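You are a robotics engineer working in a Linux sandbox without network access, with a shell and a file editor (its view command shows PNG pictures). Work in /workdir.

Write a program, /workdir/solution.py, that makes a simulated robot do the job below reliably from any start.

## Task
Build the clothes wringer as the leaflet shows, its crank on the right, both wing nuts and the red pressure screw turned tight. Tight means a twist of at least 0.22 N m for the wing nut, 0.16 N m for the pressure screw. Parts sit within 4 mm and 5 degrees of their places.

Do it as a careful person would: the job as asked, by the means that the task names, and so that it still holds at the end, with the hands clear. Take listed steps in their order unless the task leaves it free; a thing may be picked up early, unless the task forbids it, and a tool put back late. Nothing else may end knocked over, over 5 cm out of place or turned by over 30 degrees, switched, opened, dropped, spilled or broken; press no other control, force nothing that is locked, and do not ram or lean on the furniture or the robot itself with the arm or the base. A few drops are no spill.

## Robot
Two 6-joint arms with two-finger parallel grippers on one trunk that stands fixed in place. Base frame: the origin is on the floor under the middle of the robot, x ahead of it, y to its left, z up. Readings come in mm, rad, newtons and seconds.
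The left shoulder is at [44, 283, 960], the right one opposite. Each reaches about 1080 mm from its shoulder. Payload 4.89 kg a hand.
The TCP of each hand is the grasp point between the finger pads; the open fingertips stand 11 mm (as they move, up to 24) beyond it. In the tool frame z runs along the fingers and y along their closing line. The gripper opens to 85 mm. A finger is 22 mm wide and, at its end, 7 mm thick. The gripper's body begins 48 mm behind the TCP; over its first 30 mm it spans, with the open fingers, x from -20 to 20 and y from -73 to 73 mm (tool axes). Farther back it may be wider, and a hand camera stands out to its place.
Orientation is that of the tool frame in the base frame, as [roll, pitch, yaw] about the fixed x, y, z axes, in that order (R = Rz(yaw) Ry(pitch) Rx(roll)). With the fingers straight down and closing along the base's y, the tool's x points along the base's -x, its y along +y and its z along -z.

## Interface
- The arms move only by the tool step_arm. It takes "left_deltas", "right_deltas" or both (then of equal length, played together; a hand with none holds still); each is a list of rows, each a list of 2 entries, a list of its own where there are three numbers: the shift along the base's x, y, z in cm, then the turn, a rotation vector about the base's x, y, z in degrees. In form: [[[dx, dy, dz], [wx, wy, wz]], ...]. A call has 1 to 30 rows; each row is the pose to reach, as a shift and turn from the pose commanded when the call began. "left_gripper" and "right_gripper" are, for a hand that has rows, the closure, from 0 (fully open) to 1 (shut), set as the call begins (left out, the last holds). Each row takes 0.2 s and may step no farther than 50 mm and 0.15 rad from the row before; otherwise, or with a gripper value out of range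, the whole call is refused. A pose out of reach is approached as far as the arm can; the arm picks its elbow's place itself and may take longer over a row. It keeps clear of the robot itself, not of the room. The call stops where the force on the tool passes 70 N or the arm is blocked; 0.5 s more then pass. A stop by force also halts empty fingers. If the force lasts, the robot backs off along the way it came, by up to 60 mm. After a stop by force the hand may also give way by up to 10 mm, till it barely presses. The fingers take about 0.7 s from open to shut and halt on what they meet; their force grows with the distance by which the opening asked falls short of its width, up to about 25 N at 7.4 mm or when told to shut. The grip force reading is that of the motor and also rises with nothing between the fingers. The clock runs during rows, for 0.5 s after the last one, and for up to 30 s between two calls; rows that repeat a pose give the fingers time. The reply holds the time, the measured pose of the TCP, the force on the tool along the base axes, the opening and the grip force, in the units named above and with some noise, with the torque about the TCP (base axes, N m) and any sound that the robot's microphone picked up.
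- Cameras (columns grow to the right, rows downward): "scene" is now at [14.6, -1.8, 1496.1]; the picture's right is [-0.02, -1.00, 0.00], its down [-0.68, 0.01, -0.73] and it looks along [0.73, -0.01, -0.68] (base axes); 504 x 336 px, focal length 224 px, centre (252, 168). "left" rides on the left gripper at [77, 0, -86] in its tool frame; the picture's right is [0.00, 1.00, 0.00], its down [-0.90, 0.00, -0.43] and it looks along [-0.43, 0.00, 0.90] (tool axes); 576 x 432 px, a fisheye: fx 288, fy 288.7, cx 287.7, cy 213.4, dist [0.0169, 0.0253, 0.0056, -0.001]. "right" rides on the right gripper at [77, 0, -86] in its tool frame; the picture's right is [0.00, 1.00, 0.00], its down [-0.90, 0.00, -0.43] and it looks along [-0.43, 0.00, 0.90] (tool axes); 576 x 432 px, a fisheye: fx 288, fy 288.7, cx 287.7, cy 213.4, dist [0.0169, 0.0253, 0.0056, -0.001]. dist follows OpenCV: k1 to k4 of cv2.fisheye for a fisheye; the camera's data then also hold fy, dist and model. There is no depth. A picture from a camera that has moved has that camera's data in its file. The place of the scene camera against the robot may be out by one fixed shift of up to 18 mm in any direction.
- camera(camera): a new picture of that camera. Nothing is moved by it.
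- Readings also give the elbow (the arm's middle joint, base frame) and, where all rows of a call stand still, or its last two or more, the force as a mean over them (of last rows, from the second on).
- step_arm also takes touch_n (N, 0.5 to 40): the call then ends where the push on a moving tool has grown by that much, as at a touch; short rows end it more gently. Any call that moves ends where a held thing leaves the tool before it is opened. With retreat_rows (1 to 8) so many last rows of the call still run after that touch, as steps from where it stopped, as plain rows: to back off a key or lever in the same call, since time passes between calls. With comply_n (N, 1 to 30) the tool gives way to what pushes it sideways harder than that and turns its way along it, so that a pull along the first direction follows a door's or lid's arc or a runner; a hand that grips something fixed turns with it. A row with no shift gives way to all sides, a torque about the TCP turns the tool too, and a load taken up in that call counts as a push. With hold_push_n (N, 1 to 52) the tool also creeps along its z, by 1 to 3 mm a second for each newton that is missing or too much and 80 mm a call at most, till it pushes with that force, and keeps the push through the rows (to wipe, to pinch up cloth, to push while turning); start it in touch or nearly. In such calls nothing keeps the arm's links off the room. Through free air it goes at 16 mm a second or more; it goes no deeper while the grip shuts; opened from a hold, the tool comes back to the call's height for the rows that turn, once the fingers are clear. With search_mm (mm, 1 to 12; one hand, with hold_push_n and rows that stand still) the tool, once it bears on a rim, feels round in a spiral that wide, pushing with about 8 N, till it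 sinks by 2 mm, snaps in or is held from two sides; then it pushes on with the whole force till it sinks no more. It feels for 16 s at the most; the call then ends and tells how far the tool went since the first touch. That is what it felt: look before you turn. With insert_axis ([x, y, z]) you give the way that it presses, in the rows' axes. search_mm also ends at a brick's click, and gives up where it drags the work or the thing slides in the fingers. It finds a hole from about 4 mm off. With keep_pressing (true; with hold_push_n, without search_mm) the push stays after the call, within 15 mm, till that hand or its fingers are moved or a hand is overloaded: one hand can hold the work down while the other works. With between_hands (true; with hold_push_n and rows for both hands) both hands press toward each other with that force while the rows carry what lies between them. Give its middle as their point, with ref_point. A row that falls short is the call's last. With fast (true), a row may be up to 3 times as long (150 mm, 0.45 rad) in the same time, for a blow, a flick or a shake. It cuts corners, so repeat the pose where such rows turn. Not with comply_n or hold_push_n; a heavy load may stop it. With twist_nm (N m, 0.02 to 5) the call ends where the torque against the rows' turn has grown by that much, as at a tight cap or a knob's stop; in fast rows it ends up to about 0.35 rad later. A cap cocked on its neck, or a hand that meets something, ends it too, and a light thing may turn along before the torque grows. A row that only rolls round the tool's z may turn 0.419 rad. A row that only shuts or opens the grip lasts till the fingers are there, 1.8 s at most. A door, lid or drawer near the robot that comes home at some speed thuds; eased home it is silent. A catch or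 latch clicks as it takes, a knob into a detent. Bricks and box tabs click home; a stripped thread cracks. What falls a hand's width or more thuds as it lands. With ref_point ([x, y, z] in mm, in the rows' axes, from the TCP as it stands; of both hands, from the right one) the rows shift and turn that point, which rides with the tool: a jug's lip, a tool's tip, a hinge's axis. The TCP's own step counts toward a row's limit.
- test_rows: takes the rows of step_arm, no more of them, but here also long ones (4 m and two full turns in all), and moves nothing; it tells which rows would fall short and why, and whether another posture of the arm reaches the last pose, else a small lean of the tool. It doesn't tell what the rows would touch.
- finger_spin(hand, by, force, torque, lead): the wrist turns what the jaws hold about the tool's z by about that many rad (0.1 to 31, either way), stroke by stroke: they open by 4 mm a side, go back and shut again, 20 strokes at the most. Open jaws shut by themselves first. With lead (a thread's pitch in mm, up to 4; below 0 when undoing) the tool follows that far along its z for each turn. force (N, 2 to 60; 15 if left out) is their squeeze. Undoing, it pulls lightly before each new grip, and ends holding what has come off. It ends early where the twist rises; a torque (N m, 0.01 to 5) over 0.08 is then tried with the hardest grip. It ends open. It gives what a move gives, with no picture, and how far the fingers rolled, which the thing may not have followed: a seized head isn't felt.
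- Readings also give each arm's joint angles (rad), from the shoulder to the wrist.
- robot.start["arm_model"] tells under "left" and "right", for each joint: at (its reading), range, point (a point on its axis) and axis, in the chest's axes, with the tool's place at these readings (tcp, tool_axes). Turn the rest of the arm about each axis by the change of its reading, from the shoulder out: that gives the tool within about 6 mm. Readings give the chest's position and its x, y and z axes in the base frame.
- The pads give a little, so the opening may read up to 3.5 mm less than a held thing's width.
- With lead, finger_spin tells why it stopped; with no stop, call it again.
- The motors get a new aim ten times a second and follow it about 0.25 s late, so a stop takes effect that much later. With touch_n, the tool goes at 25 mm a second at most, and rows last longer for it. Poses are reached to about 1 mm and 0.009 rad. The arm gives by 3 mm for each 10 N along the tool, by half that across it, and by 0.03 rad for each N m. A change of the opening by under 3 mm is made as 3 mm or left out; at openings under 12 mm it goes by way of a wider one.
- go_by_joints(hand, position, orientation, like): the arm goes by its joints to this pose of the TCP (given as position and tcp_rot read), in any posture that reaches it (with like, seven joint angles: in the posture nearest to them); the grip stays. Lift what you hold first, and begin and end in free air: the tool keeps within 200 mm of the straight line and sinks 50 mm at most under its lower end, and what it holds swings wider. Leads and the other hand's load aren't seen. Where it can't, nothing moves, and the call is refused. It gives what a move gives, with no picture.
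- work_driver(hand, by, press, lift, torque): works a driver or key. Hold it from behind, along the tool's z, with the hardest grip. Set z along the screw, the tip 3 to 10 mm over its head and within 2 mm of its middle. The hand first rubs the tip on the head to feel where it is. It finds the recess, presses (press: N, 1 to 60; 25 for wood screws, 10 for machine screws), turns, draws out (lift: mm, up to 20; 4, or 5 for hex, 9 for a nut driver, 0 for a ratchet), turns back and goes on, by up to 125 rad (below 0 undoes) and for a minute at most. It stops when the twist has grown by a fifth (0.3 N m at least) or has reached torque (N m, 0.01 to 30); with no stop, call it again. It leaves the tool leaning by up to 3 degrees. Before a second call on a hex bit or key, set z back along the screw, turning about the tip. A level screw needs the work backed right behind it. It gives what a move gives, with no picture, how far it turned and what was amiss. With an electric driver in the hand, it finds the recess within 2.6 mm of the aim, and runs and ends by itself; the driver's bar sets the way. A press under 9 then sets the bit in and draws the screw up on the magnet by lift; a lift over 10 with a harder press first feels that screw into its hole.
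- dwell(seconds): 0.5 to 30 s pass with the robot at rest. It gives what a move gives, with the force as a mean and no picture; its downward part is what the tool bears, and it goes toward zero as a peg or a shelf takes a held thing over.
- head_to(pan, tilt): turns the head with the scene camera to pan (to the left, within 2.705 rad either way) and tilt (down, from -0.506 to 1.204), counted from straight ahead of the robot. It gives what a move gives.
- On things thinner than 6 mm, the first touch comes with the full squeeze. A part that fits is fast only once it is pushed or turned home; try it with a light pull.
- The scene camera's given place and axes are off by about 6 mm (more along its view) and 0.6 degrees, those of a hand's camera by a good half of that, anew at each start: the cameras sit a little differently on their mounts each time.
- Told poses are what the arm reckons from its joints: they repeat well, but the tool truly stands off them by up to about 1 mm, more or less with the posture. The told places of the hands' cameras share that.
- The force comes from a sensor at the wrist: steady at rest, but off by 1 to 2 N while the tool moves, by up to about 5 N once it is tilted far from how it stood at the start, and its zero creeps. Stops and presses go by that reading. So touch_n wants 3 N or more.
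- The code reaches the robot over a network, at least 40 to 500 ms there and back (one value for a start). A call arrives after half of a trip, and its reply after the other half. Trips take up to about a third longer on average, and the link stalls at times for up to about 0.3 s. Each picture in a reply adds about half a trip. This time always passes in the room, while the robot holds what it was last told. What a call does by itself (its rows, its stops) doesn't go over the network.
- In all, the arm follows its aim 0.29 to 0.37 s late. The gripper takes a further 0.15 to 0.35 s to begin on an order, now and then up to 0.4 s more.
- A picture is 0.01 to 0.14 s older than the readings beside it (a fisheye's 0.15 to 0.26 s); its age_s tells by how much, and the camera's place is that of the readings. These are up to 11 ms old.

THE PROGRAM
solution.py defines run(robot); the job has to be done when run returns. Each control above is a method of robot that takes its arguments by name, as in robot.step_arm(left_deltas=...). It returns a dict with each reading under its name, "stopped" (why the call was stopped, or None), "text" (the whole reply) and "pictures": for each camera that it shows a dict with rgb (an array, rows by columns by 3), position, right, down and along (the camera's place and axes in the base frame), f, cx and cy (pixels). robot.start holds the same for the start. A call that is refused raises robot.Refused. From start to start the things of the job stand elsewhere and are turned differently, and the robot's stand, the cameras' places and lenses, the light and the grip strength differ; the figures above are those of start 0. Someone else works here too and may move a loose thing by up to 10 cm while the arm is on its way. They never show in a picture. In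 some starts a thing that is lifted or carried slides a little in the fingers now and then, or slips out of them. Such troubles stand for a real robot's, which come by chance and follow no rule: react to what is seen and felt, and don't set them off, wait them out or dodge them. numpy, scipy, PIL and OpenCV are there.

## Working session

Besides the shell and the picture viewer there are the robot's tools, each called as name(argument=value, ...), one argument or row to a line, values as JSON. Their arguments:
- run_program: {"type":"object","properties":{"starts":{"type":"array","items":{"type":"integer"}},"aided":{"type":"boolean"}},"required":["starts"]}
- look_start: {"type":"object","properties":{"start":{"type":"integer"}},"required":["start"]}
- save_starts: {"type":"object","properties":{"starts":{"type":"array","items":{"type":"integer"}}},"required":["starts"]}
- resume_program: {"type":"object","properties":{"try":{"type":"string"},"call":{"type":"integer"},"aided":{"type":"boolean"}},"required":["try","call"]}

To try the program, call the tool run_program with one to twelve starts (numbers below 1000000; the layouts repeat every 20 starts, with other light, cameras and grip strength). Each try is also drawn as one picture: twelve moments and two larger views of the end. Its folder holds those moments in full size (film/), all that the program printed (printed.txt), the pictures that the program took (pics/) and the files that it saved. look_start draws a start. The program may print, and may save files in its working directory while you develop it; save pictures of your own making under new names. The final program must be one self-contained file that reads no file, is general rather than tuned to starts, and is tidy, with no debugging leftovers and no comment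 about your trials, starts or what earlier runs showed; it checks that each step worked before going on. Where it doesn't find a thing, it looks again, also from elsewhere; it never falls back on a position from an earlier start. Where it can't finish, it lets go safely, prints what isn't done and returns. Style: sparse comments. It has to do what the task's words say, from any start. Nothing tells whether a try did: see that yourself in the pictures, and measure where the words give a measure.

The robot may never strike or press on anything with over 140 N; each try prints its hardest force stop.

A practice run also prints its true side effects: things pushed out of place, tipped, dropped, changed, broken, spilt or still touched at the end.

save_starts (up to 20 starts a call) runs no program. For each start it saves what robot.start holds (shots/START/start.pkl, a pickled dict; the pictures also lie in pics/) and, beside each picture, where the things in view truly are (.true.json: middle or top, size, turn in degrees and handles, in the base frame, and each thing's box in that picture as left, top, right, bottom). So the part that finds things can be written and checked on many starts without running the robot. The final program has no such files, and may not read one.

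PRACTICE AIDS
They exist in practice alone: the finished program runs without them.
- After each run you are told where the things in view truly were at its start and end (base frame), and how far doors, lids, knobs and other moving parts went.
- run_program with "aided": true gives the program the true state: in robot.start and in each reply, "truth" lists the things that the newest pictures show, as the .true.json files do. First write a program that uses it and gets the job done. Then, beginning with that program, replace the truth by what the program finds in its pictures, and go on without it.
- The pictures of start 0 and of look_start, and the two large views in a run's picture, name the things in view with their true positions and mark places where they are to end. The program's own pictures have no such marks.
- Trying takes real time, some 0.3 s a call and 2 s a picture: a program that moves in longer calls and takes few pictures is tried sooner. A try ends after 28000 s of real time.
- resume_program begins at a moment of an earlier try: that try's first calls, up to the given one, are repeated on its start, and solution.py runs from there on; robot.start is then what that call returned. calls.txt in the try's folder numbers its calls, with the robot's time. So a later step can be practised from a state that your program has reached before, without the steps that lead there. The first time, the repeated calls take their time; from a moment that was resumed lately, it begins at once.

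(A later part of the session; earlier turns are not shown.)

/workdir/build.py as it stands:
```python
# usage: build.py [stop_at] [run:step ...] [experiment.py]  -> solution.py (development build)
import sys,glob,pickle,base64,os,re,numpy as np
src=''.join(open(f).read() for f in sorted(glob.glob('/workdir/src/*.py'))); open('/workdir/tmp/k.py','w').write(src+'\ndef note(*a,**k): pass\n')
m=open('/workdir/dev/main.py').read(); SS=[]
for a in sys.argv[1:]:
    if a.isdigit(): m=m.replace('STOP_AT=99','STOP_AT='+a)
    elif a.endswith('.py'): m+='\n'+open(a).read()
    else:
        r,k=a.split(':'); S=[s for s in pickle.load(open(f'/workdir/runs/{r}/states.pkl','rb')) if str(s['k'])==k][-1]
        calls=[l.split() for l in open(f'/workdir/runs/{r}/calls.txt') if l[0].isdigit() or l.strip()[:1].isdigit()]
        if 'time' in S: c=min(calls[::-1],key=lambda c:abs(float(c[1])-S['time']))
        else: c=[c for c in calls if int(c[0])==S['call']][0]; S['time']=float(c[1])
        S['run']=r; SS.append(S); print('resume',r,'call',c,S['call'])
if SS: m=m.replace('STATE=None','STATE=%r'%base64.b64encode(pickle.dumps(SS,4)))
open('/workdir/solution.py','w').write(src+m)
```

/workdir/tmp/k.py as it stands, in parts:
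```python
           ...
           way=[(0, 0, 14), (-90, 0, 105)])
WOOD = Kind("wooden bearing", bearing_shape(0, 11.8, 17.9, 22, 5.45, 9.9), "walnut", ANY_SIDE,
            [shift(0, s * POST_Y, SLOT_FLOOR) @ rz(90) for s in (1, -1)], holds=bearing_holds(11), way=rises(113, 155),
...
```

```bash
cd /workdir && awk '/=== wood/{p=1} p' runs/025_start50/log.txt | grep -E "plan|close|setback|stock|lost|no room" | cut -c1-150 | sed 's/-0\.0/0/g; s/wooden bearing //' | head -50
```

```text
382 933s close 0.86 (4.7 1.6) (-197.4 137.7 -5.5) 0.17
384 948s close 0.51 (3.5 8.2) (-196.9 139.0 -5.8) 2.61
386 963s close 0.57 (1.7 2.4) (-196.4 142.0 -4.1) 1.22
399 1002s stock (0.8 0.8) ((-156.3 -22.7 -2.2) (-198.9 140.1 -1.3)) T399:(-196 140 8)/38.0 399:(-155 -23 9)/61.0
404 1042s close 0.80 (3.8 5.0) (-198.0 141.5 -4.8) 3.18
406 1056s close 0.64 (3.8 2.5) (-198.8 141.0 -5.0) 1.00
408 1071s close 0.63 (3.7 4.9) (-198.0 141.5 -4.7) 3.06
408 1071s plan board (9.9 left 14.5)
419 1118s plan board (10.5 left 14.5)
429 1151s close 0.94 (0.6 0.7) (-156.0 -22.8 -1.7) 0.68
429 1151s plan board (10.1 left 29.3)
441 1202s plan board (9.1 left 29.5)
450 1226s close 1.03 (3.5 1.1) (-128.2 -2.9 -1.9) 0.83
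450 1226s plan board (9.9 left 29.3)
462 1277s plan board (9.2 left 28.9)
472 1302s close 1.05 (6.2 0.4) (-124.2 -10.2 -1.9) 0.34
472 1302s plan board (9.9 left 30.1)
484 1352s plan board (9.5 left 29.8)
494 1394s close 1.03 (7.0 0.6) (-123.8 -12.0 -1.4) 0.75
494 1394s plan board (9.9 left 29.4)
506 1445s plan board (9.6 left 29.4)
516 1487s close 1.04 (6.6 0.8) (-124.7 -11.6 -1.8) 0.61
516 1487s plan board (9.9 left 29.5)
528 1537s plan board (9.0 left 29.3)
537 1561s close 1.01 (2.3 0.4) (-123.6 -6.5 -1.7) 0.38
537 1561s plan board (9.9 left 29.8)
549 1612s plan board (9.0 left 29.5)
558 1636s close 1.03 (2.4 0.7) (-124.7 -8.1 -1.9) 0.59
558 1636s plan board (9.9 left 29.5)
561 1675s setback the part is no longer where it was T561:(-113 -90 9)/31.0 561:(-124 -7 9)/31.0
566 1688s close 1.01 (1.7 0.2) (-124.9 -8.0 -1.5) 0.81
566 1688s plan board (10.1 left 44.4)
569 1727s setback the part is no longer where it was T569:(-113 -90 9)/31.0 569:(-124 -7 9)/31.0
574 1741s close 0.95 (2.0 0.6) (-124.7 -7.8 -1.8) 0.84
574 1741s plan board (10.1 left 29.2)
586 1792s plan board (9.3 left 28.7)
595 1816s close 1.03 (0.8 0.8) (-125.5 -6.1 -1.3) 0.71
595 1816s plan board (10.3 left 29.4)
607 1867s plan board (9.1 left 29.1)
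616 1891s close 1.00 (2.7 0.6) (-125.9 -8.4 -1.9) 0.21
616 1891s plan board (10.2 left 29.8)
628 1941s plan board (9.3 left 29.8)
638 1985s close 0.98 (5.0 0.8) (-125.5 -8.7 -1.7) 0.80
638 1985s plan board (10.1 left 29.4)
650 2035s plan board (9.5 left 28.8)
660 2082s close 0.98 (6.5 1.3) (-124.3 -11.1 -1.7) 1.01
660 2082s plan board (10.2 left 44.1)
663 2121s setback the part is no longer where it was T663:(-113 -90 9)/31.0 663:(-123 -11 9)/31.0
668 2134s close 0.96 (1.6 0.3) (-124.7 -11.0 -1.3) 1.03
668 2134s plan board (10.4 left 29.0)
```

```bash
cd /workdir; wc -l src/*.py dev/main.py; cat mk.sh
```

```text
   188 src/a_geom.py
   142 src/b_shapes.py
   210 src/c_vision.py
   155 src/d_kin.py
   129 src/e_kinds.py
   279 src/e_search.py
   211 src/f_cell.py
   261 src/g_plan.py
   411 src/h_hands.py
   255 src/i_threads.py
    16 src/j_run.py
    57 dev/main.py
  2314 total
python3 /workdir/build.py "$@"
```

```bash
cd /workdir; cat src/h_hands.py
```

```text
# ---------------------------------------------------------------- finding, carrying and seating parts

# The spaces to look at, as ranges in the frame's axes for the left hand, with distance, lean and opening.
BOARD_LOOKS = [(((-200, 60), (170, 380), [0]), 320, 10, OPEN), (((-250, -80), (-40, 200), [0]), 280, 15, OPEN),
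               (((-200, 66), (0, 330), (0, 100)), 360, 45, OPEN)]
FRAME_LOOKS = [(((-66, 66), (0, 128), (0, 200)), 300, 55, 50), (((-66, 66), (-60, 128), (0, 180)), 330, 25, 20)]
WIDE_LOOKS = [(((-250, 100), (330, 560), [0]), 320, 25, OPEN), (((-280, -66), (-100, 150), [0]), 240, 40, OPEN)]
SEARCH_ORDER = [(CRANK, ROLLER), (PAN,), (SPRING,), (BAR, FEED), (SCREW,), (BRASS,), (WOOD,), (NUT,)]


def misfit(kind, T, seat):
    """How far a part is from a seat, in mm and degrees."""
    offset = place(T, kind.painted.middle) - place(seat, kind.painted.middle)
    if kind.thread:
        return np.linalg.norm(offset - np.clip(offset[2], -12, 0) * EZ), slope(T[:3, 2], seat[:3, 2])
    if kind.painted is RUBBER:
        return np.linalg.norm(offset), min(slope(T[:3, 0], (seat @ twin)[:3, 0]) for twin in kind.twins)
    return np.linalg.norm(offset), min(apart(T, seat @ twin)[1] for twin in kind.twins)


def sits(kind, T, seat):
    mm, degrees = misfit(kind, T, seat)
    return mm < 3.8 and degrees < 8


class Fitter(Cell):
    def holder(self):
        return next((arm for arm in self.arms if arm.load), None)

    def nearest(self, point):
        return self.arms[int(place(inv(self.board), point)[1] < 0)]

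    def hiders(self, *without):
        return self.bodies(*without) + [(FIXTURES, self.board)]

    def move_frame(self, T):
        for part in self.parts:
            if part.seated:
                part.T = T @ inv(self.frame) @ part.T
        self.frame = T

    def sweep(self, looks):
        views = []
        for arm in self.arms:
            self.park(arm.other)
            own = []
            for ranges, distance, lean, width in [] if arm.load else looks:
                points = place(self.board, box(*ranges) * (1, arm.side, 1))
                own += filter(None, [self.look(arm, points, distance, lean, own[-2:], width=width)])
            views += own
        return views

    def survey(self):
        for x, yaw in ((620, 30), (520, 0), (680, 50)):
            views = []
            for arm in self.arms:
                self.travel(arm, shift(x, arm.side * 230, 1090) @ rz(-arm.side * yaw) @ ry(-20) @ DOWN)
                views.append(self.view(arm))
            frame = find_frame(views)
            if frame.support > 0.35:
                break
        else:
            raise Setback("the frame is nowhere to be seen")
        self.frame = self.board = frame.T
        views += self.sweep(BOARD_LOOKS[:2] + FRAME_LOOKS[:1] + BOARD_LOOKS[2:] + FRAME_LOOKS[1:])
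        frame, mounts = calibrate(self.frame, views)
        for arm in self.arms:
            arm.mount = arm.mount @ mounts[arm.name]
        self.frame, self.board = frame.T, frame.T @ shift(z=-1.2)
        self.parts = [Part(kind) for kind in LEAFLET for _ in kind.seats]
        self.take_stock(views)
        return True

    def take_stock(self, views, wanted=None, empty=()):
        """Finds all loose parts. Of the wanted kind, the likeliest find is kept however doubtful it is."""
        loose = [part for part in self.parts if not part.seated and all(arm.load is not part for arm in self.arms)]
        for part in loose:
            part.T = None
        for kinds in SEARCH_ORDER:
            parts = [part for part in loose if part.kind in kinds]
            found = identify([part.kind for part in parts], views, self.board, self.bodies(), wanted, empty) if parts else []
            best = max((score for part, (score, _) in zip(parts, found) if part.kind is wanted), default=None)
            for part, (score, T) in zip(parts, found):
                part.T = T if score > 0.5 or score == best else None
            note("stock", kinds[0].name, [score for score, _ in found], [fmt(place(inv(self.board), T[:3, 3])) for _, T in found]) if min([1] + [score for score, _ in found]) < 0.7 or wanted in kinds else None

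    def close_look(self, part):
        """Fixes the pose of a lying part from nearby; returns whether it is there."""
        kind, spot = part.kind, place(part.T, part.kind.painted.middle)
        arm = self.nearest(spot)
        self.park(arm.other)
        points, others, self.close_ups = place(part.T, part.shape.points[::12]), self.hiders(part), []
        views, good = self.close_ups, 1.1 if kind.long else 0.9
        for k, lean in enumerate((20, 45, 55, 35)):
            views += filter(None, [self.look(arm, points, 250 if kind.long else 165, lean, views, others)])
            if k > 0 and views:
                found = polish(kind, part.T, views, self.board, others)
                found = better(found, examine(kind, spot, heading(part.T), views, self.board, others), 0.02)
                if found[0] < good:
                    found = better(found, examine(kind, spot, heading(part.T), views, self.board, others, True), 0.08)
                if found[0] < good and kind.long:
                    anywhere = identify([kind], views, self.board, self.bodies(part))[0]
                    found = better(found, anywhere, 0.15) if apart(anywhere[1], part.T)[0] < 130 else found
                pushed = slid(kind, found[1], views, self.board, others)
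                found = found if pushed is None else polish(kind, pushed, views, self.board, others)
                score, T = found
                note("close", kind.name, score, apart(T, part.T), place(inv(self.board), T[:3, 3]), slope(T[:3, 2]))
                if score > (good if k < 3 else 0.6):
                    part.T = shift(z=np.clip(sunken(kind, T, self.board), 0, 4)) @ T
                    return True
                if score < 0.4:
                    break
        return False

    def anchor(self, part):
        """The shape that holds a part's seat, its pose in the frame's axes, and all the other bodies."""
        for base in self.parts:
            if base.kind is part.kind.base:
                return base.shape, base.seat, self.bodies(part, base)
        return FRAME, np.eye(4), self.bodies(part)[1:]

    def landmark(self, part, points):
        """The part's anchor as a body to be fitted mainly by its edges near these points."""
        shape, at, _ = self.anchor(part)
        away = cdist(place(self.frame @ at, shape.points), points).min(1)
        return Body(shape, self.frame @ at, (1.5, 1.5, 1, 0.002, 0.002, 0.004), weights=0.02 + np.exp(-(away / 55) ** 2))

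    def frame_seems_moved(self, part, views):
        shape, at, others = self.anchor(part)
        body = Body(shape, self.frame @ at, (3, 3, 1, 0.002, 0.002, 0.02))
        fit([body], [view.but(play=(0.7, 0.002)) for view in views], others + [(part.shape, part.T)], (4, 3, 2, 1.5))
        mm, degrees = apart(body.T, body.prior)
        note("frame", body.support, body.count, difference(body.T, body.prior))
        return body.count > 100 and (body.support < 0.38 or mm > 2.5 or degrees > 0.8)

    def refind_frame(self):
        """Returns how far its posts have moved."""
        views = self.sweep(FRAME_LOOKS)
        frames = [Body(FRAME, T, (5, 5, 1, 0.002, 0.002, 0.03)) for T in (self.frame, find_frame(views).T)]
        for frame in frames:
            fit([frame], [view.but(play=(0.4, 0.001)) for view in views], self.bodies()[1:], (8, 5, 3, 2, 1.5))
        frame = max(frames, key=lambda body: body.support)
        note("frame anew", frame.support, difference(frame.T, self.frame))
        if frame.support < 0.35:
            raise Setback("the frame is nowhere to be seen")
        mm, degrees = apart(frame.T, self.frame)
        self.move_frame(frame.T)
        return mm + POST_Y * np.radians(degrees)

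    def measure(self, arm, views, entry=None):
        """Finds how the part lies in the fingers. With the points of an entry, returns the frame's pose as this arm meets it there."""
        part = arm.load
        _, at, others = (None, np.eye(4), self.bodies(part)) if entry is None else self.anchor(part)
        pad, cant = arm.T @ shift(z=fingertip(arm.width) - 8), 0.001 if part.kind.square else 0.03

        def fitted(T):
            bodies = [Body(part.shape, T, (2, 0.5, 2, cant, 0.08, cant), pad)] + ([] if entry is None else [self.landmark(part, entry)])
            fit(bodies, [view.but(play=(0.15, 0.0005) if view.name == arm.name else (1, 0.002)) for view in views],
                others, (4, 3, 2, 1.5))
            return bodies

        def merit(found):
            mm, degrees = apart(found[0].T @ inv(part.T) @ pad, pad)
            return found[0].support + match(part.kind, found[0].T, views, self.board, others)[0] - mm / 50 - degrees / 200

        bodies = fitted(part.T)
        if bodies[0].support < 0.75:
            across, tried = np.linspace(-10, 10, 11), []
            shifts = box(across, [0], across) @ pad[:3, :3].T
            for degrees in np.arange(-30, 31, 2.5 if part.kind.long else 6):
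                T = pad @ ry(degrees) @ inv(pad) @ part.T
                scores = match(part.kind, T, views, self.board, others, shifts) - 0.012 * np.linalg.norm(shifts, axis=1)
                tried.append((scores.max() - abs(degrees) / 500, shift(*shifts[scores.argmax()]) @ T))
            bodies = max([bodies] + [fitted(T) for _, T in sorted(tried, key=lambda t: -t[0])[:2]], key=merit)
        pushed = slid(part.kind, bodies[0].T, views, self.board, others)
        bodies = bodies if pushed is None else fitted(pushed)
        body, frame = bodies[0], bodies[-1]
        note("measure", body.support, body.count, difference(inv(arm.T) @ body.T, arm.grip), body.doubt[:3],
             *([] if entry is None else [frame.support, frame.count, difference(frame.T, frame.prior)]), views=views, bodies=bodies)
        if body.support > 0.2:
            part.T, arm.grip = body.T, inv(arm.T) @ body.T
        return frame.T @ inv(at)

    def take(self, part, stop, rough=False):
        """Closes in on the part from the end of the stop's way back, and grips it."""
        arm, tool = stop.arm, part.T @ inv(stop.at) @ stop.tool
        arm.way_out = [shift(*offset) @ tool for offset in stop.back]
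        part.misses.append(tool)
        self.line(arm, arm.way_out[0])
        if self.feel(arm, tool):
            if apart(arm.T, tool)[0] > 3:
                raise Setback("the fingers met something")
            self.line(arm, shift(z=1.5) @ arm.T)
        else:
            self.settle(arm, tool)
        self.jaws(arm, 0)
        note("grip", arm.width, stop.grasp.width, arm.force)
        if arm.width < 1.5 or not (rough or -4 < arm.width - stop.grasp.width < 2.5):
            self.jaws(arm, stop.opening)
            raise Setback("the fingers missed the part")
        part.misses.pop()
        arm.load, arm.grip, arm.jams = part, inv(stop.grasp.T), 0

    def let_go(self, stop):
        arm = stop.arm
        arm.load, arm.way_out = None, [shift(*offset) @ arm.T for offset in stop.back]
        self.jaws(arm, stop.opening)
        self.withdraw(arm)

    def withdraw(self, arm):
        while arm.way_out:
            self.line(arm, arm.way_out.pop(0), 15)

    def pick(self, part, stop, rough=False):
        arm = stop.arm
        self.park(arm.other)
        self.travel(arm, shift(*stop.back[-1]) @ stop.tool, stop.opening)
        view, others = self.view(arm).but(play=(0.15, 0.0005)), self.hiders(part)
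        alone = refine(part.kind, part.T, [view], others, (3, 2), SNUG)
        note("pregrasp", alone.support, alone.count, difference(alone.T, part.T), views=[view], bodies=[alone])
        if alone.support < 0.2 or slid(part.kind, alone.T, [view], self.board, others) is not None:
            raise Setback("the part is no longer where it was")
        before = part.T
        part.T = refine(part.kind, part.T, [view] + [v.but(play=(0.7, 0.0015)) for v in self.close_ups], others, (3, 2, 1.5)).T
        stop.at = part.T @ inv(before) @ stop.at if part.kind is not ROLLER else shift(*(part.T - before)[:3, 3]) @ stop.at
        part.T = stop.at
        self.take(part, stop, rough)
        arm.way_out = [shift(*offset) @ arm.T for offset in stop.way]
        self.withdraw(arm)
        self.measure(arm, [self.view(arm)])

    def hand_over(self, give, take):
        part = give.arm.load
        self.park(take.arm)
        self.travel(give.arm, give.tool)
        self.travel(take.arm, shift(*take.back[-1]) @ take.tool, take.opening)
        self.measure(give.arm, [self.view(give.arm), self.view(take.arm)])
        self.take(part, take)
        take.arm.way_out = []
        self.let_go(give)
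        self.measure(take.arm, [self.view(take.arm), self.view(give.arm)])
        self.park(give.arm)

    def put_down(self, stop):
        arm = stop.arm
        self.park(arm.other)
        self.travel(arm, shift(*stop.way[-1]) @ stop.tool)
        arm.way_out = [arm.T]
        self.feel(arm, shift(z=-2.5) @ stop.tool, 3)
        self.let_go(stop)

    def lower(self, arm, depth):
        """Feels the tool down by this depth, giving way to what pushes it aside."""
        start, zero, stalls = arm.T[:3, 3], arm.force, 0
        for leg in range(16):
            before, push = arm.T[2, 3], (arm.force - zero)[:2]
            left = depth - start[2] + before
            if left < 2.2 or stalls > 1 or np.linalg.norm((arm.T[:3, 3] - start)[:2]) > 3.5:
                return
            aside = shift(*push / GIVE * (np.linalg.norm(push) > 1)) @ arm.T
            drops = np.linspace(0, left if left < 45 else 35, 4)
            self.follow(arm, [shift(z=-drop) @ aside for drop in (*drops, drops[-1], drops[-1])], touch_n=TOUCH + 2 * (leg > 0))
            stalls = stalls + 1 if before - arm.T[2, 3] < 0.4 else 0
            note("  leg", arm.T[:3, 3] - start + depth * EZ, arm.force - zero)

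    def insert(self, stop, seat):
        """Lowers the held part into its seat, with the other hand's camera looking on."""
        arm, part, kind = stop.arm, stop.arm.load, stop.arm.load.kind
        frame, stance = self.frame, inv(self.frame) @ stop.at
        entry = place(frame @ shift(*kind.way[0]) @ stance, part.shape.points[::12])
        swept = [arm.cloud([*strung(stop.tool, stop.way, 40), *strung(stop.tool, stop.back, 40)])]

        def slack():
            return pose(R=rotation(rotvec(stop.grasp.T @ arm.grip) * kind.axle))

        def tool_at(offset):
            return frame @ shift(*offset) @ stance @ slack() @ inv(arm.grip)

        def with_onlooker(views):
            hiders = self.bodies(part) + [(hand_shape(round(arm.width)), tool_at(kind.way[0]))]
            return views + [self.look(arm.other, entry, 260 if kind.long else 170, 65, views, hiders, swept) or self.view(arm.other)]

        def approach():
            self.park(arm.other)
            self.travel(arm, tool_at(kind.way[-1]))
            return with_onlooker([self.view(arm)])

        def has_room():
            tool = stop.at @ slack() @ inv(arm.grip)
            return stop.room(arm.linkage.along(strung(tool, stop.way), 0.03), arm.width) > -1

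        views = approach()
        frame = self.measure(arm, views, entry)
        if self.frame_seems_moved(part, views):
            if self.refind_frame() > 2:
                return
            frame = self.measure(arm, approach(), entry)
        if not has_room():
            note("no room")
            return
        arm.way_out, arm.jams = [tool_at(kind.way[-1])], arm.jams + 1
        self.line(arm, tool_at(kind.way[-1]))
        if self.feel(arm, tool_at(kind.way[0])):
            raise Setback("the part met something over its seat")
        arm.way_out = [tool_at(offset) for offset in kind.way]
        for attempt, aside in enumerate([(0, 0), (0, 0), (1, 0), (-1, 0), (0, 1), (0, -1)]):
            views = [self.view(arm), self.view(arm.other)]
            frame = self.measure(arm, with_onlooker(views) if attempt < 2 else views, entry)
            if not has_room():
                note("no room")
                return
            self.settle(arm, tool_at(kind.way[0] + np.multiply((*aside, 0), 2.3 if kind.long else 1.3)))
            self.lower(arm, kind.way[0][2] + 1.5)
            height = (inv(frame) @ part.T - stance)[2, 3]
            note("descend", height)
            if height < (4 if kind is SCREW else 2):
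                break
            self.line(arm, shift(z=kind.way[0][2] - height) @ arm.T, 15)
        else:
            raise Setback("the part does not go in")
        self.let_go(stop)
        looks_right = self.confirm(part, seat, [self.view(arm), self.view(arm.other)])
        if (kind.spot is None or self.press(part, seat)) and looks_right:
            part.seat = seat

    def press(self, part, seat):
        """Presses a part home with shut fingers; returns whether they have met it at the height of its seat."""
        stop = Planner(self, part).poke(self.frame @ seat)
        if stop is None:
            return False
        self.park(stop.arm.other)
        self.travel(stop.arm, shift(*stop.way[-1]) @ stop.tool, 0)
        stop.arm.way_out = [stop.arm.T]
        met = self.feel(stop.arm, shift(z=-8) @ stop.tool, 2 * TOUCH)
        height = (stop.arm.T - stop.tool)[2, 3] + 2
        note("press", met, height, stop.arm.name, slope(stop.tool[:3, 2], -EZ), stop.arm.force)
        self.withdraw(stop.arm)
        return met and height < 3.5

    def confirm(self, part, seat, views):
        """Returns whether the pictures show the part in its seat."""
        kind, stance = part.kind, inv(self.frame) @ part.T
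        guess = min((seat @ T for T, _ in kind.stances if kind.painted is not part.shape or kind is NUT or T[2, 3] == 0),
                    key=lambda T: apart(T, stance)[1] if kind is not CRANK else apart(T, seat)[1])
        body = Body(part.shape, self.frame @ guess, (3, 3, 3, 0.08, 0.08, 0.08))
        mark, (_, at, others) = self.landmark(part, place(body.T, part.shape.points[::12])), self.anchor(part)
        fit([body, mark], [view.but(play=(0.7, 0.002)) for view in views], others, (4, 3, 2, 1.5))
        part.T = mark.prior @ inv(mark.T) @ body.T
        note("confirm", body.support, body.count, misfit(kind, part.T, self.frame @ seat), difference(part.T, self.frame @ guess), views=views, bodies=[body, mark])
        return body.support > 0.25 and body.count > 15 and sits(kind, part.T, self.frame @ seat)

    def find(self, kind, seat):
        """A loose part of this kind, the handiest for the seat, with its pose fixed."""
        parts, empty = [part for part in self.parts if part.kind is kind and not part.seated], []
        for search in range(6):
            known = [part for part in parts if part.T is not None]
            if known:
                part = min(known, key=lambda p: np.linalg.norm(p.middle - place(self.frame, seat[:3, 3])))
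                if self.close_look(part):
                    return part
                empty += [place(part.T, kind.painted.middle)] * (search > 0)
            if search == 2:
                part.T = self.frame @ seat
            else:
                self.take_stock(self.sweep(BOARD_LOOKS + WIDE_LOOKS * (search > 0)), kind, empty)
        raise Setback(f"the {kind.name} is nowhere to be seen")

    def neighbour(self, part):
        """The nearest loose part that lies close to this one, with its pose fixed, or None."""
        spheres = carried(part.T, part.shape.spheres)
        gaps = {other: clearance(spheres, [(other.shape, other.T)], 30)[0] for other in self.parts
                if other is not part and other.T is not None and not other.seated}
        return next((other for other in sorted(gaps, key=gaps.get) if gaps[other] < 30 and self.close_look(other)), None)

    def step(self, kind, seat):
        """Brings a part one move nearer to the seat, or clears away one that keeps the fingers from it."""
        arm = self.holder()
        part = arm.load if arm else self.find(kind, seat)
        if not arm and sits(kind, part.T, self.frame @ seat):
            part.seat = seat
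            return
        how, plan = Planner(self, part).plan(seat if part.kind is kind else None, bool(arm and arm.jams > 1))
        if plan is None and not arm:
            part = self.neighbour(part)
            how, plan = Planner(self, part).plan() if part else (how, plan)
        note("plan", part and part.kind.name, how, plan and (plan.cost, plan.first.arm.name, slope(plan.first.tool[:3, 2], -EZ)))
        if plan is None:
            if arm:
                arm.jams = 0
            raise Setback(f"there is no way to take the {kind.name}")
        if not arm:
            self.pick(part, plan.first, how == "aside")
        if how == "aside" or (arm and how == "board"):
            self.put_down(plan.then)
        elif arm and how == "hand":
            self.hand_over(*plan.then)
        elif arm:
            self.insert(plan.then, seat)

    def recover(self):
        """Notices a part that has left the fingers, and takes the hands back from where a setback left them."""
        for arm in self.arms:
            if arm.load:
                with suppress(Slip):
                    self.jaws(arm, 0)
                if arm.width < 1.5:
                    note("lost", arm.load.kind.name, place(inv(self.frame), arm.load.middle))
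                    arm.load.T, arm.load = None, None
            self.withdraw(arm)
```

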